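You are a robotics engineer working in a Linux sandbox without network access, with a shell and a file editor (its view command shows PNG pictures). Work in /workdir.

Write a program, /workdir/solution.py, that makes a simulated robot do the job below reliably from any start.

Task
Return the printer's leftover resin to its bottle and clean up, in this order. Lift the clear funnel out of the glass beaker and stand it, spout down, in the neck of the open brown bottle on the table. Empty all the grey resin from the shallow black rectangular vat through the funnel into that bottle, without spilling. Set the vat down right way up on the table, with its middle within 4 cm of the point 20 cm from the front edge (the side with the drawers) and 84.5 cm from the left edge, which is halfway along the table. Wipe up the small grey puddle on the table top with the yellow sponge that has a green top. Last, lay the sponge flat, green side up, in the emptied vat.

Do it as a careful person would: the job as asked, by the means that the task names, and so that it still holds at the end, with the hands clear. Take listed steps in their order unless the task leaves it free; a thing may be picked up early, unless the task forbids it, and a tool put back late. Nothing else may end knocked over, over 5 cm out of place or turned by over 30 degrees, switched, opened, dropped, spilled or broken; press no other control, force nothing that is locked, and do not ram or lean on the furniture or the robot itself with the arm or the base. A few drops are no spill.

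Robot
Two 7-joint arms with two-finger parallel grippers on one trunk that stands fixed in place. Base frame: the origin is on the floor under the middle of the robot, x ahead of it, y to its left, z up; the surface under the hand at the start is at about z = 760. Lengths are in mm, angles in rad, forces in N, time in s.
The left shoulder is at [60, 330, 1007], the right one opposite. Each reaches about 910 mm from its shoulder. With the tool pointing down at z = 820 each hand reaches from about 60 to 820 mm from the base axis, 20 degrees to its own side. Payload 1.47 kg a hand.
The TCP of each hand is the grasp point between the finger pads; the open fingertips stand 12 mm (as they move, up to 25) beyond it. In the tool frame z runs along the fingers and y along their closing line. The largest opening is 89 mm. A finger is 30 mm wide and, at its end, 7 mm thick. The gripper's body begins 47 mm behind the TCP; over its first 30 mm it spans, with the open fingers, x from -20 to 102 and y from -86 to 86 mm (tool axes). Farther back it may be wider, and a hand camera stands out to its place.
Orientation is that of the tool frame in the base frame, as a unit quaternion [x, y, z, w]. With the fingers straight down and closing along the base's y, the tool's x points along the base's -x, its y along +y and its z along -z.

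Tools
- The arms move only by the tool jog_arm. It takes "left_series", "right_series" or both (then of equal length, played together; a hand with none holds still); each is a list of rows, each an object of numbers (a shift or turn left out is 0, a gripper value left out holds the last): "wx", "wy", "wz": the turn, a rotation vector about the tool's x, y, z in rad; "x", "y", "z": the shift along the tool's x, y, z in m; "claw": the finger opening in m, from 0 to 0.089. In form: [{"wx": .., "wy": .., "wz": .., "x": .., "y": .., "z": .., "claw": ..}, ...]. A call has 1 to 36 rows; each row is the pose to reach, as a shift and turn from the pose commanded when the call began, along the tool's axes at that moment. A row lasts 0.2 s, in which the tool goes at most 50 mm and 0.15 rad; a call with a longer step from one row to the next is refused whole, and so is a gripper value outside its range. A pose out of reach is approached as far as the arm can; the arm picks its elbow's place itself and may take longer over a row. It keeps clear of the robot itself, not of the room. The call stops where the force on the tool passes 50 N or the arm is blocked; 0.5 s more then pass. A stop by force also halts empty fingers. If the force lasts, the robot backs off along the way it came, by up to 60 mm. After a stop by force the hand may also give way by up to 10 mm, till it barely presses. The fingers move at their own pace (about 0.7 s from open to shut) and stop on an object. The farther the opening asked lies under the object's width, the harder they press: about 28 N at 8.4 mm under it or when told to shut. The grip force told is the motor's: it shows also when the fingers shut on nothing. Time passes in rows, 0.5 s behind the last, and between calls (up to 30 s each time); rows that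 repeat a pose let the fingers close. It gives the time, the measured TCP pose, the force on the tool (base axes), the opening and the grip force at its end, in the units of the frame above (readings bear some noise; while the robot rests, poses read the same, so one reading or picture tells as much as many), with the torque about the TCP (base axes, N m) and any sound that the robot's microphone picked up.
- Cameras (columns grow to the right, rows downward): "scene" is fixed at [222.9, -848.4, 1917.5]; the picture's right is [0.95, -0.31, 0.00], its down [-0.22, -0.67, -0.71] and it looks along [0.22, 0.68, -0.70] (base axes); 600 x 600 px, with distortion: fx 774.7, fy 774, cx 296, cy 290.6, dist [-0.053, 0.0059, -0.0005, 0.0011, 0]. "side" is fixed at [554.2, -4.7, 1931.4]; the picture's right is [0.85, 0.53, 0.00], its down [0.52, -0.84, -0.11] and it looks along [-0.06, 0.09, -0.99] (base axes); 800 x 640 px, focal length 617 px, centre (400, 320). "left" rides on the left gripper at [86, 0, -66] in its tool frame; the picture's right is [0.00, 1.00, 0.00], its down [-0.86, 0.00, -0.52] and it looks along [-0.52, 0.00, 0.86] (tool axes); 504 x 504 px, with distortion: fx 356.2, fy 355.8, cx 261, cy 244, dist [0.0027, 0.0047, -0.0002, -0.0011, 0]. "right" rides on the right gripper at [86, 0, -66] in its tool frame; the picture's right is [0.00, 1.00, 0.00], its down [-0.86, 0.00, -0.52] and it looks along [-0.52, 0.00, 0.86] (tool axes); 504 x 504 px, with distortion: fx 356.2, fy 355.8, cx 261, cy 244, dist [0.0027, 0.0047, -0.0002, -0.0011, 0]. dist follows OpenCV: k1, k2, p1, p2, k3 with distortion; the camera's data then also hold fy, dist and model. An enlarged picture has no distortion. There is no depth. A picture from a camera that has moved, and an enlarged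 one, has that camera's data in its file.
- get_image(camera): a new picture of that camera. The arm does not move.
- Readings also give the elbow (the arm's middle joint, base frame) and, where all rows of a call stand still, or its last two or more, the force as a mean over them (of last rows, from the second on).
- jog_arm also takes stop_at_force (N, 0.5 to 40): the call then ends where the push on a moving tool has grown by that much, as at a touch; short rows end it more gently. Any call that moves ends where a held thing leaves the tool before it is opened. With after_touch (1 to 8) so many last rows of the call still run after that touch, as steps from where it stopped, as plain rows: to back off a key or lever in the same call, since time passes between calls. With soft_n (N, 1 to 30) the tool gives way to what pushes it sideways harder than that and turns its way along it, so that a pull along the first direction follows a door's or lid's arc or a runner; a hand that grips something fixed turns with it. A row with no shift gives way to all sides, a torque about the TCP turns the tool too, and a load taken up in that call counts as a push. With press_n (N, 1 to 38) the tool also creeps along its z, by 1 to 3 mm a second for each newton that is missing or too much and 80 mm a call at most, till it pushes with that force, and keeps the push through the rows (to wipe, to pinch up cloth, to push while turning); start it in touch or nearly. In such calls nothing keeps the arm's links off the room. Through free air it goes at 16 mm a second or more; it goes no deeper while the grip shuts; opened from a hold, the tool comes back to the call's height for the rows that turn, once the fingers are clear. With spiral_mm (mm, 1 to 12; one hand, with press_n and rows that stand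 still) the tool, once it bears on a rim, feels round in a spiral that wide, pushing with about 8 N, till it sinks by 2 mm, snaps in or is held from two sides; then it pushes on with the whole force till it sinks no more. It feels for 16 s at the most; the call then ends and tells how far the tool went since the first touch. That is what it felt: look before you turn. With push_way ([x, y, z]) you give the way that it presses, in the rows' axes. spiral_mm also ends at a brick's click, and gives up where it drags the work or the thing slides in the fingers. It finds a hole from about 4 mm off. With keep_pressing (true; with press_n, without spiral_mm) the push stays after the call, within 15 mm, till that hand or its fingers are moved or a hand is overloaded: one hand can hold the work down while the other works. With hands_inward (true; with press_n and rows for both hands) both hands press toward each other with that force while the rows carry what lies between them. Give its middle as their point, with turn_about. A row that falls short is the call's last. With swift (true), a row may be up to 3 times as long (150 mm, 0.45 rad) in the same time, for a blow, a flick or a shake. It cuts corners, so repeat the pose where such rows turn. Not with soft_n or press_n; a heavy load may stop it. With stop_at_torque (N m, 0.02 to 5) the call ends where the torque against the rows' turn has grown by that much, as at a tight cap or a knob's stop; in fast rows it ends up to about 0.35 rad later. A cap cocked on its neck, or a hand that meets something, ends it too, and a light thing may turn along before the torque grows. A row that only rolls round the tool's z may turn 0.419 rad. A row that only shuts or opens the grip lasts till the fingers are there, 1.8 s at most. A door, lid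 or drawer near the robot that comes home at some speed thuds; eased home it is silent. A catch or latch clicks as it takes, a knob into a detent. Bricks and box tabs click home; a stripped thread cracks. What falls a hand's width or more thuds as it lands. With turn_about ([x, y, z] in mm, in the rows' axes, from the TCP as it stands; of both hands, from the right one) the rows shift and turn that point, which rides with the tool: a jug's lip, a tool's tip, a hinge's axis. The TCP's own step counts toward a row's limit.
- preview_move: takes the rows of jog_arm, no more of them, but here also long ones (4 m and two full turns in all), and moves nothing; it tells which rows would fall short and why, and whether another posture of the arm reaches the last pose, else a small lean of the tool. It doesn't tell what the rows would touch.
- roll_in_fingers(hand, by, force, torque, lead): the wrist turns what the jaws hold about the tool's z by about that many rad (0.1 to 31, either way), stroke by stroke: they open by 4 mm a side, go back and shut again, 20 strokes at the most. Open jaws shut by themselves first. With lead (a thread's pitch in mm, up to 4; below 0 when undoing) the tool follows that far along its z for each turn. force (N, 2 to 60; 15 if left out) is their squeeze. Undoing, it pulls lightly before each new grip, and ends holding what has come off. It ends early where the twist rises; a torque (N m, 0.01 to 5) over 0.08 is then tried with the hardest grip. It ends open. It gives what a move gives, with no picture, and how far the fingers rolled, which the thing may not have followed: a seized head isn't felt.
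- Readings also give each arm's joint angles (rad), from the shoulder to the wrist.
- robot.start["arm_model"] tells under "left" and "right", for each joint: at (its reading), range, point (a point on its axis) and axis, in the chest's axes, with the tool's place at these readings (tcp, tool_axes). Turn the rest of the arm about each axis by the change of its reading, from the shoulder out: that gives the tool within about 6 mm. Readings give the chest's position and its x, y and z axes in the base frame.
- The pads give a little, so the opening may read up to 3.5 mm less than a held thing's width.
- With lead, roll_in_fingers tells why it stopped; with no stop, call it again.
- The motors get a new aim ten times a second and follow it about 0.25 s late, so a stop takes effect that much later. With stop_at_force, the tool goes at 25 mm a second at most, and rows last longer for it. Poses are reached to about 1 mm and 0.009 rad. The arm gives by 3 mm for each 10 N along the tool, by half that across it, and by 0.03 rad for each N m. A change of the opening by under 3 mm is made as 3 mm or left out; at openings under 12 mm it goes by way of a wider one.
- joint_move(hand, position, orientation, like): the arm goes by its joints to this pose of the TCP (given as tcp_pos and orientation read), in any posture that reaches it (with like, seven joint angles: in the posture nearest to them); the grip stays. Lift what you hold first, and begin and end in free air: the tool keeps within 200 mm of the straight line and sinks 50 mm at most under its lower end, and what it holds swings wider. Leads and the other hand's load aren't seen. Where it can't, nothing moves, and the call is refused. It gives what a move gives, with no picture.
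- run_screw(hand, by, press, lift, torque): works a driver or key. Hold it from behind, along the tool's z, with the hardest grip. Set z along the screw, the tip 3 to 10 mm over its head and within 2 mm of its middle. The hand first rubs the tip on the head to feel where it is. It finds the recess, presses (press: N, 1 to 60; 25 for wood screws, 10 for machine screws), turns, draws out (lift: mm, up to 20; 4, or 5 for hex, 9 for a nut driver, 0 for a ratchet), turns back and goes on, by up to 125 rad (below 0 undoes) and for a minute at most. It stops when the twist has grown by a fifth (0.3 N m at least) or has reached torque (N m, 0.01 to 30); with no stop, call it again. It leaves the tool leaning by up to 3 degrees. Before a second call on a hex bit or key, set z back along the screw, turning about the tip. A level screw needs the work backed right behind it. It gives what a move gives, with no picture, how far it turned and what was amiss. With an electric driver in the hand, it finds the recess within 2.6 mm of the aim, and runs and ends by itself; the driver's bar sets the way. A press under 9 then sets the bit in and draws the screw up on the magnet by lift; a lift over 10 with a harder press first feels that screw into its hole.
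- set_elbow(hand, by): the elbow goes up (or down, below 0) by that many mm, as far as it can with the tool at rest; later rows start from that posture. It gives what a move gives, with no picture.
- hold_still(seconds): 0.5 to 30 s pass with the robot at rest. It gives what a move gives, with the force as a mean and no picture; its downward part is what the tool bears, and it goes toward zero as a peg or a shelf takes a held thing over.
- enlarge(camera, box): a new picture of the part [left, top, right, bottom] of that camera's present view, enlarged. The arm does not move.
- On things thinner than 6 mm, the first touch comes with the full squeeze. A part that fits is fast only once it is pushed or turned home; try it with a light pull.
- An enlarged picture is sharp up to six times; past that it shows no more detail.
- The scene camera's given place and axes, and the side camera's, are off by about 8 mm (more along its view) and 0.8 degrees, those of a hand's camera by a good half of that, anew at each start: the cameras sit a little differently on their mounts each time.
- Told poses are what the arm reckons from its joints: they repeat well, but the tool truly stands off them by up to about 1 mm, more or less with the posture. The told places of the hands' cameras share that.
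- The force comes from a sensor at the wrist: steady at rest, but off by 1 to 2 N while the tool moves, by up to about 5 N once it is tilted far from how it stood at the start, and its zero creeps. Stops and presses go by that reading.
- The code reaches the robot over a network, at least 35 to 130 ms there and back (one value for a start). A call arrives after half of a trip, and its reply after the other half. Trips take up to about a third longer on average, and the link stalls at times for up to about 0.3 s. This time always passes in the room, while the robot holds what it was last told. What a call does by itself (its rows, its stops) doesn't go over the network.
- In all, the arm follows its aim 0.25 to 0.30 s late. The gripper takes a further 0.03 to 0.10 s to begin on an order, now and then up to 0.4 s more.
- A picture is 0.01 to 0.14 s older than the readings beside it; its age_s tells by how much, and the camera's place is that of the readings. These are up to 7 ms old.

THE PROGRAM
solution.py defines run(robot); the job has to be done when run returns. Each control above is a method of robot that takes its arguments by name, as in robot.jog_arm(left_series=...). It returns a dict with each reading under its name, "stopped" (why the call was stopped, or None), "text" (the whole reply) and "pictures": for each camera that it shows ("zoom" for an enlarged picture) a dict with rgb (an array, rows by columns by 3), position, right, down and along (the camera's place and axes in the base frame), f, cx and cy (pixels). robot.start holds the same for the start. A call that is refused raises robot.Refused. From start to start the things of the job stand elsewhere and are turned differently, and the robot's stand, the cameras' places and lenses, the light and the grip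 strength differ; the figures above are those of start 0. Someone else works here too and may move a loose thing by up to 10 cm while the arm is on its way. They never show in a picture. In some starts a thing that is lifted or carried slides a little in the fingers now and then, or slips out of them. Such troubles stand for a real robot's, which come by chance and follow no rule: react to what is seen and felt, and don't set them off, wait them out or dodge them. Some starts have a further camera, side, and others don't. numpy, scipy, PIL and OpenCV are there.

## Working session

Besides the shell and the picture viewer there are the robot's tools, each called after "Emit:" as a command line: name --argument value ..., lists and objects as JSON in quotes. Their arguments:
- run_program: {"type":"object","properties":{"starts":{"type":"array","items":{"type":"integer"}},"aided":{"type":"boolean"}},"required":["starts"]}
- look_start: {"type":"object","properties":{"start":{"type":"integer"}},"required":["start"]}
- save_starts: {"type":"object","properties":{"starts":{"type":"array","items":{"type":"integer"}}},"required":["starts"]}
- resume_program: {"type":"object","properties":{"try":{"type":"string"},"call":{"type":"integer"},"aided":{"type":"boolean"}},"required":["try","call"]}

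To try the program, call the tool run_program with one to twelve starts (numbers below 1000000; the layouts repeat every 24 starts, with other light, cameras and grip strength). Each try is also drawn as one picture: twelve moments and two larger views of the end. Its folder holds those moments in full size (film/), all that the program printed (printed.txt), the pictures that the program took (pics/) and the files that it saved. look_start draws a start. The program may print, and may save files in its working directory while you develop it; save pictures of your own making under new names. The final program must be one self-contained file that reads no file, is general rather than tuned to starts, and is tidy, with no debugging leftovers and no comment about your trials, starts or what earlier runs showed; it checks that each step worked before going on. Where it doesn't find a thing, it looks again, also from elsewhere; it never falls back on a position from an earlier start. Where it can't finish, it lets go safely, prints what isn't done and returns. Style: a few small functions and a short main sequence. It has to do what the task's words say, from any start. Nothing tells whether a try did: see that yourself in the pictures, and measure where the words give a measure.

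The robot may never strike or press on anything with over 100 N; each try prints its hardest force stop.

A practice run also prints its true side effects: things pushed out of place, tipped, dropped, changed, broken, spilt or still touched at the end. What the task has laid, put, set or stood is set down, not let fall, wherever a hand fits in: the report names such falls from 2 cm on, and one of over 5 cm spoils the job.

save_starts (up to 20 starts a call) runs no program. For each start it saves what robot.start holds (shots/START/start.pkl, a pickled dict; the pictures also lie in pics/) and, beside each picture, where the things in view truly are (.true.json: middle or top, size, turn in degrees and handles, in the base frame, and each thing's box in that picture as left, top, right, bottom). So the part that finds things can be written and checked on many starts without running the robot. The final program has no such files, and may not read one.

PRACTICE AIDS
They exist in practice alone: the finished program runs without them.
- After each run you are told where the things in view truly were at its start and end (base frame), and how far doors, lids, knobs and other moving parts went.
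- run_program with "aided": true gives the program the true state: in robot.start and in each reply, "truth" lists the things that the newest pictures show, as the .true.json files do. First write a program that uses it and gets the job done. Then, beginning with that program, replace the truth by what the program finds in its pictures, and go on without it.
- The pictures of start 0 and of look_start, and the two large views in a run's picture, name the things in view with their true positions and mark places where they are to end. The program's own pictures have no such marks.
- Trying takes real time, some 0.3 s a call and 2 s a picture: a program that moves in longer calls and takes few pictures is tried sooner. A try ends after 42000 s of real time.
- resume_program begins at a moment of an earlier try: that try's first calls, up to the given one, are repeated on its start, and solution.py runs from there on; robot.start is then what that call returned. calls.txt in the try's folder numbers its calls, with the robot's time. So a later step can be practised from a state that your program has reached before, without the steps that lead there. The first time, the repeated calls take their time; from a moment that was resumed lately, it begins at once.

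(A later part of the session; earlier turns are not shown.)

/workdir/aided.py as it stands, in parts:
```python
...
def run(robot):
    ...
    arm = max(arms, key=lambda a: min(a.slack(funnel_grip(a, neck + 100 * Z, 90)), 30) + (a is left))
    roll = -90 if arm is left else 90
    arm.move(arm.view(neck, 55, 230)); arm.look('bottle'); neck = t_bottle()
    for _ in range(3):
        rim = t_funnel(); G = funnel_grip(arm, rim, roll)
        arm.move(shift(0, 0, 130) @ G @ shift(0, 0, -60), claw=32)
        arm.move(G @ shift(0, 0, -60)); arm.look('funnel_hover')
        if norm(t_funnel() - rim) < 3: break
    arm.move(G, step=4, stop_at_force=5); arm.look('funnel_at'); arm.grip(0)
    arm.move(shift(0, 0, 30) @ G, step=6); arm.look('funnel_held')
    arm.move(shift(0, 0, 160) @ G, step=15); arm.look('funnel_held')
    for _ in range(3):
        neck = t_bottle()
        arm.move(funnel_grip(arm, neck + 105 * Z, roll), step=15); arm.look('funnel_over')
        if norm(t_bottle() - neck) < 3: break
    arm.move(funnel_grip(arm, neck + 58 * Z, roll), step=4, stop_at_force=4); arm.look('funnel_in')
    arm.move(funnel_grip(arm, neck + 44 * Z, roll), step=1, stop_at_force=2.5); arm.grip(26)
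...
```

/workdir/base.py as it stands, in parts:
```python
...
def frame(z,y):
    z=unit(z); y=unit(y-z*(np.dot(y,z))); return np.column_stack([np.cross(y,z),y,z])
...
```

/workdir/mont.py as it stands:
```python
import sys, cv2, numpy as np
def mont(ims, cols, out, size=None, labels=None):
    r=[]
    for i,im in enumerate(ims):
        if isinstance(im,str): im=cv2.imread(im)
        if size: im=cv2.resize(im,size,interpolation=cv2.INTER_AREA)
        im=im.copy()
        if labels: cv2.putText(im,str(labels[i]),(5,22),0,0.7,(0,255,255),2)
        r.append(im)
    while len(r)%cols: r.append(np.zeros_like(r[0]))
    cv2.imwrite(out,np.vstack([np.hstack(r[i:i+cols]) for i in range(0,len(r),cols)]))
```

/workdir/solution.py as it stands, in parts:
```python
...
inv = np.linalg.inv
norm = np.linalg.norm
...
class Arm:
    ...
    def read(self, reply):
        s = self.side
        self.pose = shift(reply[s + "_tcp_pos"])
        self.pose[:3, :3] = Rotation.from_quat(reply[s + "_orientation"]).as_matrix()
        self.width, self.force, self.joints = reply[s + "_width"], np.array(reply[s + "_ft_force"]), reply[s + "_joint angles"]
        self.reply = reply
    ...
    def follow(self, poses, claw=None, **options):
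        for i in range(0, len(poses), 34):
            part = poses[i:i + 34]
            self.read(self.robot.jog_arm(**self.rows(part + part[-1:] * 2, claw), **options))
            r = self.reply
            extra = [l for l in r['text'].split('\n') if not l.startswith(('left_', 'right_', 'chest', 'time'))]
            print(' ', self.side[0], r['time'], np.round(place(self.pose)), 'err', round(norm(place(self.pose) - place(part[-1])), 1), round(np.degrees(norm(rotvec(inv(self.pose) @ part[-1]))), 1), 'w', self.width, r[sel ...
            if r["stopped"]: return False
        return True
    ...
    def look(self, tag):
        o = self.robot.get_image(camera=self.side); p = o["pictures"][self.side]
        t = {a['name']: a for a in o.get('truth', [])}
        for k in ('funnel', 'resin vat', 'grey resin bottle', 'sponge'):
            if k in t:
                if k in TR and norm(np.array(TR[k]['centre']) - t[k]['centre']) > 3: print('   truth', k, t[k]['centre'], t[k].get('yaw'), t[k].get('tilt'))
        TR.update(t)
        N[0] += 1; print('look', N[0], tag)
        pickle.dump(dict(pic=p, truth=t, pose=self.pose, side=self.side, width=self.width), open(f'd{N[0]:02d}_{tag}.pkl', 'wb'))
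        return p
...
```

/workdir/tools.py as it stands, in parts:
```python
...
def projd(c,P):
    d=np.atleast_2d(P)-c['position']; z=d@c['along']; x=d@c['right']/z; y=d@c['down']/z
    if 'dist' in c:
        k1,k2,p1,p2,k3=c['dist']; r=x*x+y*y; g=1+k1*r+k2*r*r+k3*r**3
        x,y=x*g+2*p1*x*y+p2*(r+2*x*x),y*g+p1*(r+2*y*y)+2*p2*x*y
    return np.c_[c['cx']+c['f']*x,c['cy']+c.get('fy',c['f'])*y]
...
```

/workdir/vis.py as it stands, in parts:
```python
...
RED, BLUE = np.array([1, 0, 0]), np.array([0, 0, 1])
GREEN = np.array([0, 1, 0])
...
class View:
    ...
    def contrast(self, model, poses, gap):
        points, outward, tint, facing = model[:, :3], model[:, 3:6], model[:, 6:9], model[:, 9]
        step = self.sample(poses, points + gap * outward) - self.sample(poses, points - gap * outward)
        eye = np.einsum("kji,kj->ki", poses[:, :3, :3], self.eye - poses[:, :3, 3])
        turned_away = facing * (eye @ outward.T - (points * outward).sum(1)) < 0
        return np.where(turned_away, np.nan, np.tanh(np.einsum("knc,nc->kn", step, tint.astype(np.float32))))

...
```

View /workdir/v/a.png

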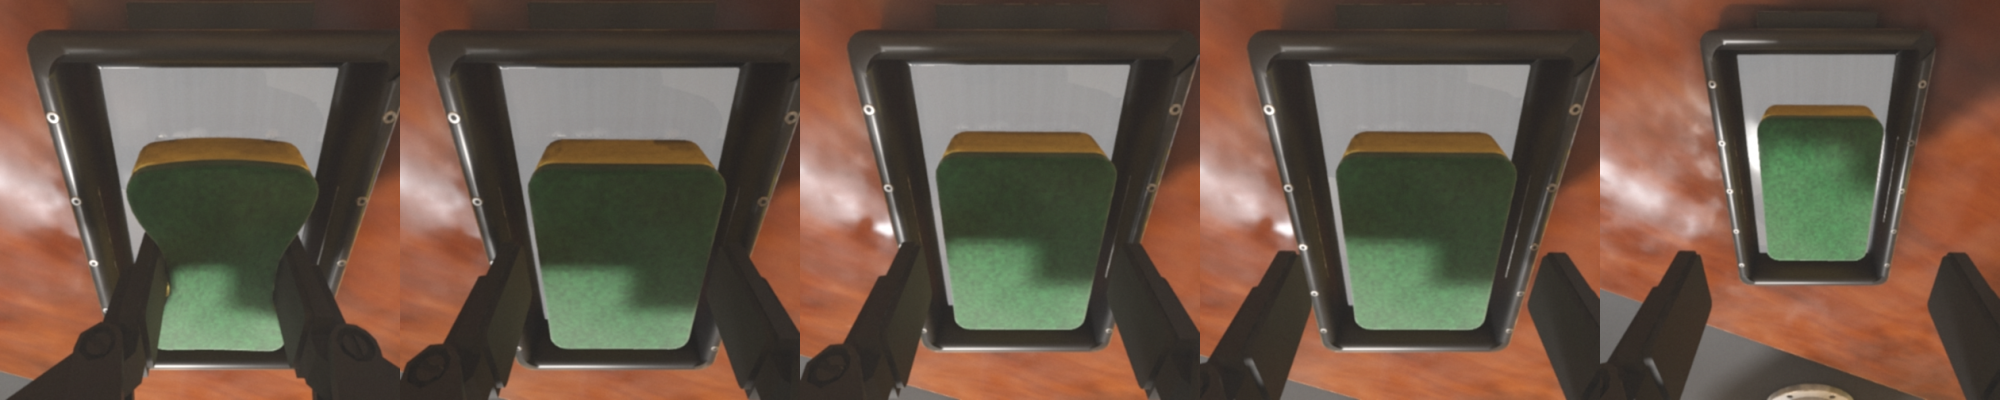

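```bash
cd /workdir && cat > core.py <<'E'
"""Returns leftover resin to its bottle and cleans up, guided by the hand cameras.

Lengths are in mm and angles in degrees. A pose is a 4x4 matrix in the base frame;
a grip is the pose of the tool in the frame of the thing that it holds.
"""
from collections import namedtuple
from contextlib import suppress
from itertools import product

import cv2
import numpy as np
from numpy.linalg import inv, norm
from scipy.spatial.transform import Rotation

X, Y, Z = RED, GREEN, BLUE = np.eye(3)
WOOD = RED - (GREEN + BLUE) / 2
TABLE = 760            # height of the table top
TRAVEL = 1050          # tool height that clears the bottle with the funnel in it
SEATED = 48.5          # the rim of the seated funnel above the top of the neck
GOAL = (200, -845, 0)  # the vat's place, from the table's front left corner


class Mishap(Exception):
    """Something did not go as expected."""


def expect(condition, complaint):
    if not condition:
        raise Mishap(complaint)


# ---------------------------------------------------------------- poses

def shift(*offset):
    pose = np.eye(4)
    pose[:3, 3] = np.hstack(offset)
    return pose


def turn(axis, angle):
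    pose = np.eye(4)
    pose[:3, :3] = Rotation.from_rotvec(axis / norm(axis) * angle, degrees=True).as_matrix()
    return pose


def place(pose):
    return pose[:3, 3]


def moved_to(pose, point):
    return shift(point - place(pose)) @ pose


def apply(pose, points):
    return np.asarray(points) @ pose[:3, :3].T + place(pose)


def rotvec(pose):
    return Rotation.from_matrix(pose[:3, :3]).as_rotvec()


def heading(vector):
    return np.degrees(np.arctan2(vector[1], vector[0]))


def slant(vector):
    return np.degrees(np.arctan2(norm(vector[:2]), abs(vector[2])))


def leaning(lean):
    """The tool pointing down and leaning towards +x, with its camera on the upper side."""
    return turn(Y, -lean) @ turn(X, 180)


def between(start, end, step, swing):
    """Poses from start to end, at most step mm and swing degrees apart."""
    way, rotation = place(end) - place(start), rotvec(inv(start) @ end)
    count = int(max(norm(way) / step, np.degrees(norm(rotation)) / swing)) + 1
    for part in np.linspace(0, 1, count + 1)[1:]:
        pose = shift(part * way) @ start
        pose[:3, :3] = start[:3, :3] @ Rotation.from_rotvec(part * rotation).as_matrix()
        yield pose


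# ---------------------------------------------------------------- seeing
# An outline has a row for each edge point: its place, its outward normal, the weights of the
# step in log colour across it, and whether it shows only facing the camera (1) or away (-1).

def edge(start, end, outward, tint, facing=0, count=12):
    return np.c_[np.linspace(start, end, count), np.tile(np.r_[outward, tint, facing], (count, 1))]


def ring(radius, centre, tint, count=48):
    outward = np.array([turn(Z, 360 * i / count)[:3, 0] for i in range(count)])
    return np.c_[centre + radius * outward, outward, np.tile(np.r_[tint, 0], (count, 1))]


def rectangle(x, y, z, tint, facing=0):
    return np.vstack([edge((s * x, 6 - y, z), (s * x, y - 6, z), s * X, tint, facing) for s in (1, -1)]
                     + [edge((6 - x, s * y, z), (x - 6, s * y, z), s * Y, tint, facing) for s in (1, -1)])


def vat_outline(level):
    outer, inner = 2 * (RED + WOOD), -3 * BLUE
    return np.vstack([rectangle(81.5, 54.3, 26, outer, -1), rectangle(81.5, 54.3, 0, outer, 1),
                      rectangle(73.5, 45, 26, inner, 1), rectangle(73.5, 45, level, inner, -1)])


def wall_outline(side):
    """The screws on one long wall of the vat, and that wall's far end."""
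    screws = [ring(radius, (x, 51 * side, 26.5), weight * GREEN, 8)
              for x in range(-60, 61, 30) for radius, weight in ((1.7, -4), (0.6, 4))]
    return np.vstack(screws + [edge((81.5, 45 * side, 26), (81.5, 10 * side, 26), X, 2 * (RED + WOOD), count=8)])


FINGERS = np.vstack([part for s in (1, -1) for part in (
    edge((15, 47 * s, 12), (15, 50.5 * s, 12), Z, 3 * RED, count=4),
    edge((11, 44.4 * s, 11), (-11, 44.4 * s, 11), Z, 3 * RED),
    edge((-15, 44.4 * s, 7), (-15, 44.4 * s, -20), -X, 3 * RED),
    edge((15, 51.4 * s, 10), (15, 51.4 * s, -2), s * Y, 3 * RED))])
TABLE_CORNER = np.vstack([edge(-10 * Y, -1100 * Y, -X, -4 * WOOD, count=40), edge(10 * X, 350 * X, Y, -4 * WOOD, count=24)])
FUNNEL_RIM = np.vstack([ring(44.7, 0, -3 * BLUE), ring(41.5, 0, 8 * BLUE)])
FUNNEL_WITH_SPOUT = np.vstack([FUNNEL_RIM, ring(6, -86 * Z, -3 * BLUE, 16)])

# The outline, the heights over the table at which its frame may lie, how far its height and
# its turns about x, y and z may be off, the least quality of a match, and the edges' sharpness.
Shape = namedtuple("Shape", "outline heights freedom least blur", defaults=[0])
SHAPES = {
    "funnel": Shape(FUNNEL_RIM, (114, 168 + SEATED), (5, 12, 12, 0), 0.3),
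    "bottle": Shape(np.vstack([ring(15.5, 0, 3 * WOOD + 2 * RED), ring(38, -43 * Z, 8 * WOOD)]), (168,), (0, 0, 0, 0), 0.35),
    "vat": Shape(vat_outline(8), (0,), (0, 0, 0, 90), 0.35),
    "sponge": Shape(rectangle(47, 31.7, 32, 3 * (RED - GREEN)), (0,), (4, 0, 0, 90), 0.5),
    "puddle": Shape(ring(32, 0, 2 * WOOD - BLUE), (0,), (0, 0, 0, 0), 0.55, 5),
}


class View:
    """A hand camera's picture as log colours, with the map from the base frame to its pixels."""

    def __init__(self, picture, camera_error=0):
        lens = np.array([[picture["f"], 0, picture["cx"]], [0, picture.get("fy", picture["f"]), picture["cy"]], [0, 0, 1]])
        rgb = cv2.undistort(picture["rgb"], lens, np.array(picture.get("dist", np.zeros(5))))
        self.colour = np.log(cv2.GaussianBlur(rgb.astype(np.float32), (0, 0), 0.8) + 10)
        self.colour[:3] = self.colour[-3:] = self.colour[:, :3] = self.colour[:, -3:] = np.nan
        self.eye = picture["position"] + camera_error
        axes = np.array([picture["right"], picture["down"], picture["along"]])
        self.matrix = lens @ np.c_[axes, -axes @ self.eye]

    def hide_fingers(self, tool, opening):
        tip = np.interp(opening, (30, 60, 89), (26, 22, 13))
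        finger = ((-1.5, tip), (9, tip), (-1.5, tip - 45), (16, tip - 45))
        linkage = ((3, tip - 30), (22, tip - 30), (3, -60), (50, -60))
        for side, part in product((1, -1), (finger, linkage)):
            corners = np.array([(x, side * (opening / 2 + y), z) for x in (-16, 16) for y, z in part])
            hull = cv2.convexHull(np.column_stack(self.pixels(tool, corners)).astype(np.int32))
            cv2.fillConvexPoly(self.colour, hull, (np.nan,) * 3)

    def pixels(self, poses, points):
        points = np.c_[points, np.ones(len(points))].T.astype(np.float32)
        u, v, depth = np.moveaxis((self.matrix @ poses).astype(np.float32) @ points, -2, 0)
        return u / np.maximum(depth, 1), v / np.maximum(depth, 1)

    def sample(self, poses, points):
        """The colour of each point in each pose; NaN where it can't be seen."""
        return cv2.remap(self.colour, *self.pixels(poses, points), cv2.INTER_LINEAR, borderValue=(np.nan,) * 3)

    def contrast(self, outline, poses, gap):
        """How well each edge point shows in each pose, from -1 to 1, judged gap mm to either side."""
        points, outward, tint, facing = outline[:, :3], outline[:, 3:6], outline[:, 6:9], outline[:, 9]
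        step = self.sample(poses, points + gap * outward) - self.sample(poses, points - gap * outward)
        eye = np.einsum("kji,kj->ki", poses[:, :3, :3], self.eye - poses[:, :3, 3])
        shows = facing * (eye @ outward.T - (points * outward).sum(1)) >= 0
        return np.where(shows, np.tanh(np.einsum("knc,nc->kn", step, tint.astype(np.float32))), np.nan)


def fit(outline, views, guess, spread, count=30000, pivot=None, coarse=5, blur=0):
    """The pose that lays the outline best on the views, and the quality of that match.

    It lies within spread (three shifts, three turns, in the pivot's frame) of the guess.
    """
    random = np.random.default_rng(0)
    spread = np.array(spread, float)
    pivot = guess if pivot is None else pivot
    fine = max(blur, min(norm(view.eye - place(guess)) for view in views) / 300)
    offsets = random.uniform(-1, 1, (count, 6)) * spread
    offsets[:1000] *= 0.1
    for gap in np.geomspace(max(coarse, fine), fine, 10):
        poses = np.tile(np.eye(4), (len(offsets), 1, 1))
        poses[:, :3, 3] = offsets[:, :3]
        poses[:, :3, :3] = Rotation.from_rotvec(offsets[:, 3:], degrees=True).as_matrix()
        poses = pivot @ poses @ inv(pivot) @ guess
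        scores = np.concatenate([sum(np.nansum(view.contrast(outline, batch, gap), axis=1) for view in views)
                                 for batch in np.array_split(poses, len(poses) // 4000 + 1)])
        best = np.argsort(-scores)[:40]
        tries = offsets[best].repeat(30, 0) + 0.4 * np.minimum(gap, spread) * random.normal(size=(1200, 6))
        offsets = np.r_[offsets[best], np.clip(tries, -spread, spread)]
    seen = np.hstack([view.contrast(outline, poses[best[:1]], 1.5 * fine) for view in views])
    return poses[best[0]], np.nansum(seen) / max(np.isfinite(seen).sum(), 40)


def grey_area(views, centre):
    """The area round a point of the table, in mm2, that no view shows as bare wood."""
    grid = np.array([(x, y, 0) for x, y in product(range(-90, 91, 2), repeat=2) if np.hypot(x, y) < 90])
    wood = [view.sample(shift(centre)[None], grid)[0] @ WOOD for view in views]
    bare = np.any([shade > 0.55 * np.nanmedian(shade) for shade in wood], axis=0)
    return 4 * np.sum(~bare & (norm(grid, axis=1) < 65))


# ---------------------------------------------------------------- moving

# Spheres that stand for the fingers, the gripper, the wrist and the camera, in the tool's frame.
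HAND = np.array([(0, 48, -8, 16), (0, -48, -8, 16), (0, 62, -58, 25), (0, -62, -58, 25), (0, 0, -85, 50),
                 (0, 0, -130, 56), (0, 0, -190, 50), (0, 0, -247, 90), (90, 0, -80, 24)], float)
BRISK, GENTLE = (35, 7), (11, 2.5)  # mm and degrees for each row
EASY_POSTURE = [0, -1.1, 0, 2.6, 0, 1.3, 0]


class Arm:
    def __init__(self, robot, side):
        self.robot, self.side = robot, side
        self.shoulder = np.array([60, 330 if side == "left" else -330, 1007.0])
        self.home = self.facing(self.shoulder + (260, 0, 70), 20)
        self.pace = BRISK
        self.camera_errors = []
        self.read(robot.start)

    def read(self, reply):
        self.pose = shift(reply[self.side + "_tcp_pos"])
        self.pose[:3, :3] = Rotation.from_quat(reply[self.side + "_orientation"]).as_matrix()
        self.width, self.joints = reply[self.side + "_width"], reply[self.side + "_joint angles"]
        self.holds = self.width > 2 and reply[self.side + "_grasp_force"] > 1

    def bearing(self, point):
        return heading(point - self.shoulder)

    def facing(self, point, lean):
        return shift(point) @ turn(Z, self.bearing(point)) @ leaning(lean)

    def twist(self, pose):
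        """How far the wrist is rolled from the middle of its range."""
        return (heading(pose[:3, 1]) - self.bearing(place(pose)) + 270) % 360 - 180

    def slack(self, pose):
        """The reach that is left over in this pose."""
        to_wrist = apply(inv(pose), self.shoulder) + 247 * Z
        return 649 - np.hypot(to_wrist[2], norm(to_wrist[:2]) - 76)

    def follow(self, poses, claw=None, **options):
        """Runs through the poses, a row each. Tells whether a guarded move ended at a touch."""
        poses = list(poses)
        for first in range(0, len(poses), 34):
            part, rows = poses[first:first + 34], []
            for pose in part + part[-1:] * 2:
                change = inv(self.pose) @ pose
                rows.append(dict(zip(("x", "y", "z", "wx", "wy", "wz"), np.r_[place(change) / 1000, rotvec(change)].tolist())))
                if claw is not None:
                    rows[-1]["claw"] = claw / 1000
            reply = self.robot.jog_arm(**{self.side + "_series": rows}, **options)
            self.read(reply)
            if reply["stopped"] and "stop_at_force" in options:
                return True
            expect(not reply["stopped"], reply["stopped"])
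            expect(norm(place(self.pose) - place(part[-1])) < 25, f"the {self.side} arm fell short")
        return False

    def move(self, pose, pace=None, **options):
        return self.follow(between(self.pose, pose, *(pace or self.pace)), **options)

    def set_fingers(self, opening):
        self.follow([self.pose], claw=opening)

    def travel(self, pose, **options):
        """Goes up, across and down, turning the way round that the wrist allows."""
        start, end = place(self.pose), place(pose)
        if norm((end - start)[:2]) < 30:
            self.move(pose, **options)
            return
        up, over = (np.r_[point[:2], max(point[2], TRAVEL)] for point in (start, end))
        swing = self.twist(pose) - self.twist(self.pose) + self.bearing(end) - self.bearing(start)
        stops = [self.pose, moved_to(self.pose, up), moved_to(turn(Z, swing / 2) @ self.pose, (up + over) / 2), moved_to(pose, over), pose]
        self.follow([row for a, b in zip(stops, stops[1:]) for row in between(a, b, *self.pace)], **options)

    def park(self):
        if norm(place(self.pose) - place(self.home)) < 10:
            return
        self.travel(self.home)
        if abs(self.joints[2]) > 0.8:
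            with suppress(self.robot.Refused):
                self.read(self.robot.joint_move(hand=self.side, position=place(self.home).tolist(), like=EASY_POSTURE,
                                                orientation=Rotation.from_rotvec(rotvec(self.home)).as_quat().tolist()))

    def look(self):
        """A new view. Wide open fingers show how the camera sits on its mount, which corrects all views."""
        picture = self.robot.get_image(camera=self.side)["pictures"][self.side]
        if self.width > 88:
            fingers, quality = fit(FINGERS, [View(picture)], self.pose, (18, 18, 18, 0, 0, 0), 8000)
            if quality > 0.3:
                self.camera_errors.append(place(inv(fingers) @ self.pose))
        view = View(picture, self.pose[:3, :3] @ np.median(self.camera_errors or [np.zeros(3)], axis=0))
        view.hide_fingers(self.pose, self.width)
        return view

    def look_past_load(self, point, sideways=0):
        """A view of a point of the table that a held sponge doesn't hide."""
        self.travel(self.facing(point, 10) @ shift(-25, sideways, -320))
        return self.look()


# ---------------------------------------------------------------- planning

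def clearance(pose, posts):
    """The least gap between the hand and upright cylinders, given by top and radius."""
    centres = apply(pose, HAND[:, :3])
    gaps = [np.hypot(np.maximum(0, norm(centres[:, :2] - top[:2], axis=1) - radius), np.maximum(0, centres[:, 2] - top[2])) - HAND[:, 3]
            for top, radius in posts]
    return np.min(gaps, initial=1000)


def effort(arm, pose, posts, others=()):
    """How awkward it is for the arm to come down to a pose and to reach some others."""
    way_in = [pose, pose @ shift(-70 * Z), shift(65 * Z) @ pose @ shift(-70 * Z), shift(130 * Z) @ pose @ shift(-70 * Z)]
    twist = abs(arm.twist(pose))
    slack = min(arm.slack(each) for each in [pose, *others])
    gap = min(clearance(each, posts) for each in way_in)
    return twist / 2 + 10 * max(0, twist - 160) + slant(pose[:3, 2]) + 5 * max(0, 50 - slack) + 6 * max(0, 40 - gap)


def upright(arm, point):
    return shift(point) @ turn(Z, arm.bearing(point))


def pour_pose(arm, grip, rim, tilt):
    """The tool's pose with the vat tipped over the far corner of the gripped wall, above the funnel."""
    side = np.sign(grip[1, 3])
    tipped = turn(turn(Z, 47 * side)[:3, 1], tilt) @ shift(-80, -52 * side, -10) @ grip
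    pose = corner = shift(rim + Z * np.interp(tilt, (0, 20, 90), (42, 24, 12)))
    for _ in range(4):
        pose = corner @ turn(Z, arm.bearing(place(pose)) - heading(tipped[:3, 2])) @ tipped
    return pose


def funnel_grasps(job):
    """Pinch the side of the cone that is nearest to the shoulder."""
    funnel, neck = job.where("funnel"), place(job.where("bottle"))
    for arm, roll in zip(job.arms, (-90, 90)):
        grip = shift(-42 * X) @ leaning(31) @ turn(Z, roll) @ shift(-9 * Z)
        pose = funnel @ turn(Z, arm.bearing(place(funnel)) - heading(funnel[:3, 0]))
        yield effort(arm, pose @ grip, [], [upright(arm, neck + 120 * Z) @ grip]) + (roll > 0), arm, pose, grip


def vat_grasps(job):
    """Pinch the middle of a long wall, with the fingertips just above the resin."""
    rim = place(job.where("funnel"))
    for arm, yaw, side, lean in product(job.arms, (0, 180), (1, -1), (30, 40, 50)):
        grip = shift(0, 50 * side, 9 + 15 * np.sin(np.radians(lean))) @ leaning(lean) @ shift(-24.5 * Z)
        pose = job.where("vat") @ turn(Z, yaw)
        pouring = [pour_pose(arm, grip, rim, tilt) for tilt in range(0, 91, 15)]
        yield effort(arm, pose @ grip, job.posts(), pouring), arm, pose, grip


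def sponge_grasps(job):
    """Squeeze the sponge across its width, with the fingertips well above its underside."""
    for arm, yaw, lean in product(job.arms, (0, 180), (0, 20, 35, 45, -20)):
        grip = shift(0, 0, 15 + 15 * np.sin(np.radians(abs(lean)))) @ leaning(lean) @ shift(-23 * Z)
        pose = job.where("sponge") @ turn(Z, yaw)
        yield effort(arm, pose @ grip, job.posts()), arm, pose, grip


# The grasps to choose from, where to look from first, the openings to come in with, to hold
# and to let go, the force that tells that it stands, and the pace at which it is carried.
Handling = namedtuple("Handling", "grasps lookout opening hold release touch pace")
HANDLING = {
    "funnel": Handling(funnel_grasps, (0, 0, 130), 32, 0, 26, 2.5, (15, 5)),
    "vat": Handling(vat_grasps, (-100, 0, 130), 32, 0, 28, 5, GENTLE),
    "sponge": Handling(sponge_grasps, (0, 0, 130), 89, 44, 75, 2.5, BRISK),
}
# For each arm, the tool's places and leans from which the table is surveyed.
VANTAGES = ([((520, 40, 1100), 55), ((440, 180, 1130), 45), ((330, 560, 1150), 35)],
            [((450, -60, 1080), 45), ((370, -190, 1100), 42)])
VANTAGE_SHIFTS = [(0, 0, 0), (-50, 70, 0), (-20, -40, 20), (-80, 10, 30)]


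# ---------------------------------------------------------------- the workplace

class Job:
    """Where the things were last seen, what is held and what has been done."""

    def __init__(self, robot):
        self.robot, self.arms = robot, (Arm(robot, "left"), Arm(robot, "right"))
        self.shapes, self.at = dict(SHAPES), {}
        self.held = self.arm = self.grip = self.origin = None
        self.surveys, self.emptied, self.wiped = 0, False, False

    def where(self, name):
        expect(name in self.at, f"the {name} has not been found")
        return self.at[name]

    def posts(self):
        return [(place(self.at[name]), radius) for name, radius in (("funnel", 44), ("beaker", 38)) if name in self.at]

    def use(self, arm):
        for other in self.arms:
            if other is not arm:
                other.park()
        self.arm = arm

    def survey(self):
        """Looks over the table with both hands, each time from other places, and notes what is there."""
        offset, views = np.array(VANTAGE_SHIFTS[self.surveys % len(VANTAGE_SHIFTS)]), []
        self.surveys += 1
        for arm, vantages in zip(self.arms, VANTAGES):
            self.use(arm)
            for point, lean in vantages:
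                arm.travel(arm.facing(point + offset, lean), claw=89)
                views.append(arm.look())
        corner, quality = fit(TABLE_CORNER, views, shift(230, 700, TABLE), (150, 200, 0, 0, 0, 10))
        if quality > 0.45:
            self.at.setdefault("goal", corner @ shift(GOAL))
        for name, shape in self.shapes.items():
            pose, quality = max((fit(shape.outline, views, shift(550, 50, TABLE + height), (350, 400, *shape.freedom),
                                     30000 + 1000 * shape.freedom[3], blur=shape.blur) for height in shape.heights), key=lambda match: match[1])
            if quality > shape.least:
                self.at[name] = pose

    def locate(self, name, view, guess=None):
        """Finds a thing again near its last place, and tells how far its outline has moved."""
        shape, last = self.shapes[name], self.where(name) if guess is None else guess
        height = min(shape.heights, key=lambda height: abs(TABLE + height - last[2, 3]))
        level = shift(last[:2, 3], TABLE + height) @ turn(Z, heading(last[:3, 0]))
        pose, quality = fit(shape.outline, [view], level, (130, 130, *shape.freedom), 15000 + 400 * shape.freedom[3])
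        expect(quality > shape.least, f"the {name} is not to be seen where it should be")
        self.at[name] = pose
        return norm(apply(pose, shape.outline[:, :3]) - apply(last, shape.outline[:, :3]), axis=1).mean()

    def approach(self, name, grip):
        """Brings the open fingers round a thing, looking on the way. False if it has moved meanwhile."""
        arm, handling = self.arm, HANDLING[name]
        arm.travel(shift(handling.lookout) @ self.at[name] @ grip @ shift(-70 * Z), claw=handling.opening)
        if self.locate(name, arm.look()) > 20:
            return False
        near = self.at[name] @ grip @ shift(-70 * Z)
        expect(not arm.move(near, stop_at_force=8), f"something is in the way to the {name}")
        if self.locate(name, arm.look()) > 12:
            return False
        if not arm.move(self.at[name] @ grip, (5, 2), stop_at_force=6):
            with suppress(Mishap):
                if self.locate(name, arm.look()) < 7:
                    return True
        arm.move(near, GENTLE)
        self.locate(name, arm.look())
        return False

    def take(self, name):
        """Grips a thing, unless it is held already."""
        if self.held != name:
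            handling = HANDLING[name]
            for _ in range(4):
                _, arm, self.at[name], self.grip = min(handling.grasps(self), key=lambda grasp: grasp[0])
                self.use(arm)
                if self.approach(name, self.grip):
                    break
            else:
                raise Mishap(f"the fingers don't get round the {name}")
            self.held, self.origin = name, self.at.pop(name)
            arm.pace = handling.pace
            arm.set_fingers(handling.hold)
        expect(self.arm.holds, f"the {name} is not in the fingers")
        return self.arm

    def lower(self, pose):
        """Lowers the held thing to a pose by touch, and tells how far above that it came to stand."""
        arm, target = self.arm, pose @ self.grip
        arm.travel(shift(70 * Z) @ target)
        if not arm.move(shift(18 * Z) @ target, (5, 2), stop_at_force=5):
            arm.move(shift(-15 * Z) @ target, (1.2, 1), stop_at_force=HANDLING[self.held].touch)
        return arm.pose[2, 3] - target[2, 3]

    def release(self):
        """Opens the fingers and draws them out; round the sponge they open wide once above the vat's rim."""
        arm, handling = self.arm, HANDLING[self.held]
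        arm.set_fingers(handling.release)
        self.held, arm.pace = None, BRISK
        arm.move(arm.pose @ shift(-12 * Z), (4, 1))
        arm.set_fingers(handling.opening)
        arm.move(arm.pose @ shift(-60 * Z), GENTLE)

    def put(self, pose):
        """Sets the held thing down and looks where it has ended."""
        name = self.held
        expect(self.lower(pose) < 17, f"the {name} came to stand too high")
        expect(self.arm.holds, f"the {name} has left the fingers")
        self.release()
        self.locate(name, self.arm.look(), pose)

    def vat_place(self):
        goal = self.where("goal")
        return goal @ turn(Z, self.arm.bearing(place(goal)) / 2)

    def let_go(self):
        """Puts down whatever is held in a free place, and takes the hands away."""
        if self.held:
            if self.arm.holds:
                self.lower(self.vat_place() if self.held == "vat" else self.origin)
            self.release()
        self.use(None)


# ---------------------------------------------------------------- the steps

def stand_funnel(job):
    arm = job.take("funnel")
    job.at.setdefault("beaker", job.origin @ shift(-19 * Z))
    arm.move(shift(175 * Z) @ arm.pose)
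    for _ in range(4):
        arm.travel(upright(arm, place(job.where("bottle")) + (SEATED + 70) * Z) @ job.grip)
        view, assumed = arm.look(), arm.pose @ inv(job.grip)
        funnel, quality = fit(FUNNEL_WITH_SPOUT, [view], assumed, (14, 5, 16, 15, 15, 15), pivot=arm.pose, coarse=3)
        expect(arm.holds and quality > 0.4, "the funnel is not straight in the fingers")
        job.locate("bottle", view)
        job.grip = inv(funnel) @ arm.pose
        if norm((apply(funnel, -86 * Z) - place(job.at["bottle"]))[:2]) < 4:
            job.put(upright(arm, place(job.at["bottle"]) + SEATED * Z))
            return
    raise Mishap("the spout doesn't come over the neck")


def vat_slide(job, view):
    """How far the gripped wall has slid in the fingers, in the vat's frame; None if it can't be told."""
    side, assumed = np.sign(job.grip[1, 3]), job.arm.pose @ inv(job.grip)
    expect(job.arm.holds, "the vat has left the fingers")
    vat, quality = fit(wall_outline(side), [view], assumed, (15, 2, 15, 0, 7, 1), 120000, job.arm.pose, coarse=0.8)
    middle = np.array([0, 51 * side, 26])
    return apply(inv(assumed) @ vat, middle) - middle if quality > 0.4 else None


def check_vat_grip(job):
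    view = job.arm.look()
    slide = vat_slide(job, view)
    expect(slide is not None and slide[2] > -6, "the vat has slid in the fingers")
    return view, slide


def bring_vat_to_funnel(job):
    """Carries the vat, by way of the free middle of the table, to where the funnel shows beside it."""
    arm, grip = job.arm, job.grip
    arm.move(shift(20 * Z) @ arm.pose, (3, 1))
    arm.move(shift(100 * Z) @ arm.pose)
    check_vat_grip(job)
    level = pour_pose(arm, grip, place(job.where("funnel")), 0) @ inv(grip)
    arm.move(moved_to(level, np.r_[job.where("goal")[:2, 3], level[2, 3]]) @ grip)
    check_vat_grip(job)
    for _ in range(3):
        level = pour_pose(arm, grip, place(job.at["funnel"]), 0) @ inv(grip)
        arm.move(level @ shift(10, -65 * np.sign(grip[1, 3]), 0) @ grip)
        view, slide = check_vat_grip(job)
        if job.locate("funnel", view) < 15:
            return slide
    raise Mishap("the funnel doesn't stay in its place")


def still_runs(job):
    """Whether the picture of the tipped vat's corner and the funnel changes within some seconds."""
    before = job.arm.look()
    job.robot.hold_still(seconds=4)
    after = job.arm.look()
    around = np.array(list(product(range(-24, 25, 2), range(-24, 25, 2), range(-20, 21, 4))))
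    rim = job.at["funnel"][None]
    return np.mean(np.abs(after.sample(rim, around) - before.sample(rim, around))[..., 2] > 0.2) > 0.01


def empty_vat(job):
    job.where("goal")
    arm = job.take("vat")
    slide = bring_vat_to_funnel(job)
    rim, tilt = place(job.at["funnel"]), 0

    def tip(start, end, rows):
        arm.follow(pour_pose(arm, shift(-slide) @ job.grip, rim, angle) for angle in np.linspace(start, end, rows + 1)[1:])

    arm.move(pour_pose(arm, shift(-slide) @ job.grip, rim, 0))
    try:
        for further, rows in ((15, 14), (30, 34), (45, 34), (65, 25), (88, 25)):
            tip(tilt, further, rows)
            tilt, seen = further, vat_slide(job, arm.look())
            slide = slide if seen is None else seen
        job.robot.hold_still(seconds=4)
        job.emptied = any(not still_runs(job) for _ in range(8))
    finally:
        if job.emptied or arm.holds:
            tip(tilt, 0, 34)
    expect(job.emptied, "resin still runs from the vat")
    job.shapes["vat"] = job.shapes["vat"]._replace(outline=vat_outline(1))


def set_vat_down(job):
    job.take("vat")
    job.put(job.vat_place())


def wipe_puddle(job):
    puddle = job.where("puddle")
    arm = job.take("sponge")
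    posts = job.posts() + [(apply(job.where("vat"), (x, 0, 27)), 60) for x in (-45, 45)]
    strokes = [shift(10 * np.sin(phase / 2), 50 * np.sin(phase), 0) for phase in np.linspace(0, 8 * np.pi, 89)[1:]]
    start = min((puddle @ turn(Z, yaw) for yaw in range(0, 360, 30)),
                key=lambda pose: max(effort(arm, pose @ shift(y * Y) @ job.grip, posts) for y in (-55, 55)))
    expect(job.lower(start) < 25 and arm.holds, "the sponge doesn't come down on the puddle")
    touching = inv(start) @ arm.pose
    arm.follow((start @ stroke @ touching for stroke in strokes), press_n=6, push_way=(-arm.pose[2, :3]).tolist())
    views = [arm.look_past_load(place(puddle), sideways) for sideways in (-110, 110)]
    job.wiped = grey_area(views, place(puddle)) < 60


def lay_sponge(job):
    arm = job.take("sponge")
    job.locate("vat", arm.look_past_load(place(job.where("vat"))))
    job.put(min((job.at["vat"] @ turn(Z, yaw) @ shift(2 * Z) for yaw in (0, 180)),
                key=lambda pose: effort(arm, pose @ job.grip, job.posts())))
    job.locate("vat", arm.look())


def funnel_stands(job):
    funnel = job.at.get("funnel")
    return funnel is not None and funnel[2, 3] > TABLE + 200 and slant(funnel[:3, 2]) < 15


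def lies_at(job, name, other, tolerance):
    return name in job.at and other in job.at and norm(place(inv(job.at[other]) @ job.at[name])[:2] / tolerance) < 1


STEPS = (
    ("stand the funnel in the bottle", stand_funnel, funnel_stands),
    ("empty the vat", empty_vat, lambda job: job.emptied),
    ("set the vat down in its place", set_vat_down, lambda job: lies_at(job, "vat", "goal", 25)),
    ("wipe up the puddle", wipe_puddle, lambda job: job.wiped),
    ("lay the sponge in the vat", lay_sponge, lambda job: lies_at(job, "sponge", "vat", (30, 16))),
)


def run(robot):
    job, lost = Job(robot), True
    for _ in range(15):
        step = next((step for _, step, done in STEPS if not done(job)), None)
        if step is None:
            break
        try:
            if lost:
                job.let_go()
                job.survey()
                lost = False
            else:
                step(job)
        except (Mishap, robot.Refused) as trouble:
            print(f"Looking again: {trouble}")
            lost = True
    with suppress(Mishap, robot.Refused):
        job.let_go()
    left = [words for words, _, done in STEPS if not done(job)]
    print("Not done: " + "; ".join(left) if left else "Done.")
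E
cat > dev.py <<'E'


# ======================= development wrapper (not part of the final program)
import pickle as _pk, sys as _sys, time as _time, builtins as _b
_LOG = open('log.txt', 'w')
def _log(*a): _b.print(*a, file=_LOG, flush=True)
def print(*a): _b.print(*a); _log('##', *a)
np.set_printoptions(precision=1, suppress=True, linewidth=200)
_TR, _N, _LAST = {}, [0], {}
_fit, _look, _run, _read, _follow = fit, Arm.look, run, Arm.read, Arm.follow
def _truth_of(name):
    t = _TR.get({'funnel': 'funnel', 'bottle': 'grey resin bottle', 'vat': 'resin vat', 'sponge': 'sponge'}.get(name))
    if not t: return None
    c = np.array(t['centre'])
    if name == 'funnel': return c - 4.5 * turn(Z, t['yaw'])[:3, 0] + 43 * Z
    return c + Z * {'bottle': 84, 'vat': -13.2, 'sponge': -16}[name]
def fit(outline, views, guess, spread, *a, **k):
    P, q = _fit(outline, views, guess, spread, *a, **k)
    f = _sys._getframe(1); who = f.f_code.co_name
    name = f.f_locals.get('name') or {'stand_funnel': 'funnel', 'vat_slide': 'vat'}.get(who)
    if outline is FINGERS: _log('    cal', place(inv(P) @ guess), 'q%.2f' % q); return P, q
    if outline is TABLE_CORNER: name = 'corner'
    t = _truth_of(name)
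    _log('    fit', who, name, np.round(place(P)), 'yaw%.0f tilt%.0f q%.2f' % (heading(P[:3, 0]), slant(P[:3, 2]), q), 'd', np.round(place(inv(guess) @ P)) if who in ('locate', 'vat_slide', 'stand_funnel') else '', '' if t is None else 'ERR %s' % np.round(place(P) - t))
    return P, q
def _lookd(self):
    get = self.robot.get_image; box = {}
    class R:
        def get_image(s, **k): box.update(get(**k)); return box
    robot, self.robot = self.robot, R()
    try:
        o = R().get_image(camera=self.side)
        class R2:
            def get_image(s, **k): return o
        self.robot = R2()
        t = {a['name']: a for a in o.get('truth', [])}; _TR.update(t); _N[0] += 1
        who = _sys._getframe(1).f_code.co_name
        _log('look', _N[0], who, ' '.join('%s%s t%s' % (k[:3], np.array(t[k]['centre']).astype(int), t[k].get('tilt')) for k in ('funnel', 'resin vat', 'grey resin bottle', 'sponge') if k in t and norm(np.array(t[k]['centre']) - _LAST.get(k, 0)) > 2.5))
        _LAST.update({k: np.array(v['centre']) for k, v in t.items() if 'centre' in v})
        v = _look(self)
    finally: self.robot = robot
    _pk.dump(dict(pic=o['pictures'][self.side], truth=t, pose=self.pose, side=self.side, width=self.width, cal=np.median(self.camera_errors or [np.zeros(3)], axis=0)), open('d%02d_%s.pkl' % (_N[0], who), 'wb'))
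    return v
Arm.look = _lookd
def _readd(self, r):
    _read(self, r); s = self.side
    extra = [l[:110] for l in r.get('text', '').split('\n') if not l.startswith(('left_', 'right_', 'chest', 'time')) and 'joints allow' not in l and l.strip()] if r.get('time') else ''
    _log('  %s %s %s w%s g%s F%s q%s %s' % (s[0], r.get('time'), np.round(place(self.pose)).astype(int), self.width, r[s + '_grasp_force'], np.array(r[s + '_ft_force']), np.round(self.joints, 1), extra or ''))
Arm.read = _readd
_grey, _runs = grey_area, still_runs
def grey_area(*a): g = _grey(*a); _log('    grey', g); return g
def still_runs(j): g = _runs(j); _log('    runs', g); return g
def run(robot):
    _TR.update({a['name']: a for a in robot.start.get('truth', [])})
    _run(robot)
E
cat > mk.sh <<'E'
cat /workdir/core.py /workdir/dev.py > /workdir/solution.py
E
sh mk.sh; wc -l core.py; python3 -c "
from tools import *
import core
for s in range(40):
    st=start(s); R=type('R',(),{'start':st})()
    print(s,[ (np.round(core.place(a.pose)).astype(int).tolist(), round(a.twist(a.pose)), a.joints[6]) for a in (core.Arm(R,'left'),core.Arm(R,'right'))]) if s%4==0 else 0
"
```

```text
659 core.py
0 [([290, 136, 1307], -140, -2.409), ([308, -88, 1260], 136, -2.386)]
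4 [([269, 174, 1297], -143, -2.407), ([386, -66, 1179], 141, -2.463)]
8 [([335, 203, 1252], -155, -2.269), ([315, -54, 1255], 133, -2.339)]
12 [([270, 173, 1301], -143, -2.391), ([380, -92, 1178], 143, -2.487)]
16 [([334, 204, 1247], -155, -2.487), ([373, -119, 1215], 146, -2.503)]
20 [([296, 124, 1263], -139, -2.409), ([352, -173, 1213], 152, -2.44)]
24 [([275, 164, 1306], -142, -2.41), ([295, -125, 1306], 139, -2.443)]
28 [([340, 195, 1203], -154, -2.311), ([315, -58, 1263], 133, -2.339)]
32 [([289, 137, 1278], -140, -2.382), ([302, -104, 1270], 137, -2.403)]
36 [([320, 226, 1270], -158, -2.555), ([310, -81, 1259], 135, -2.363)]
```

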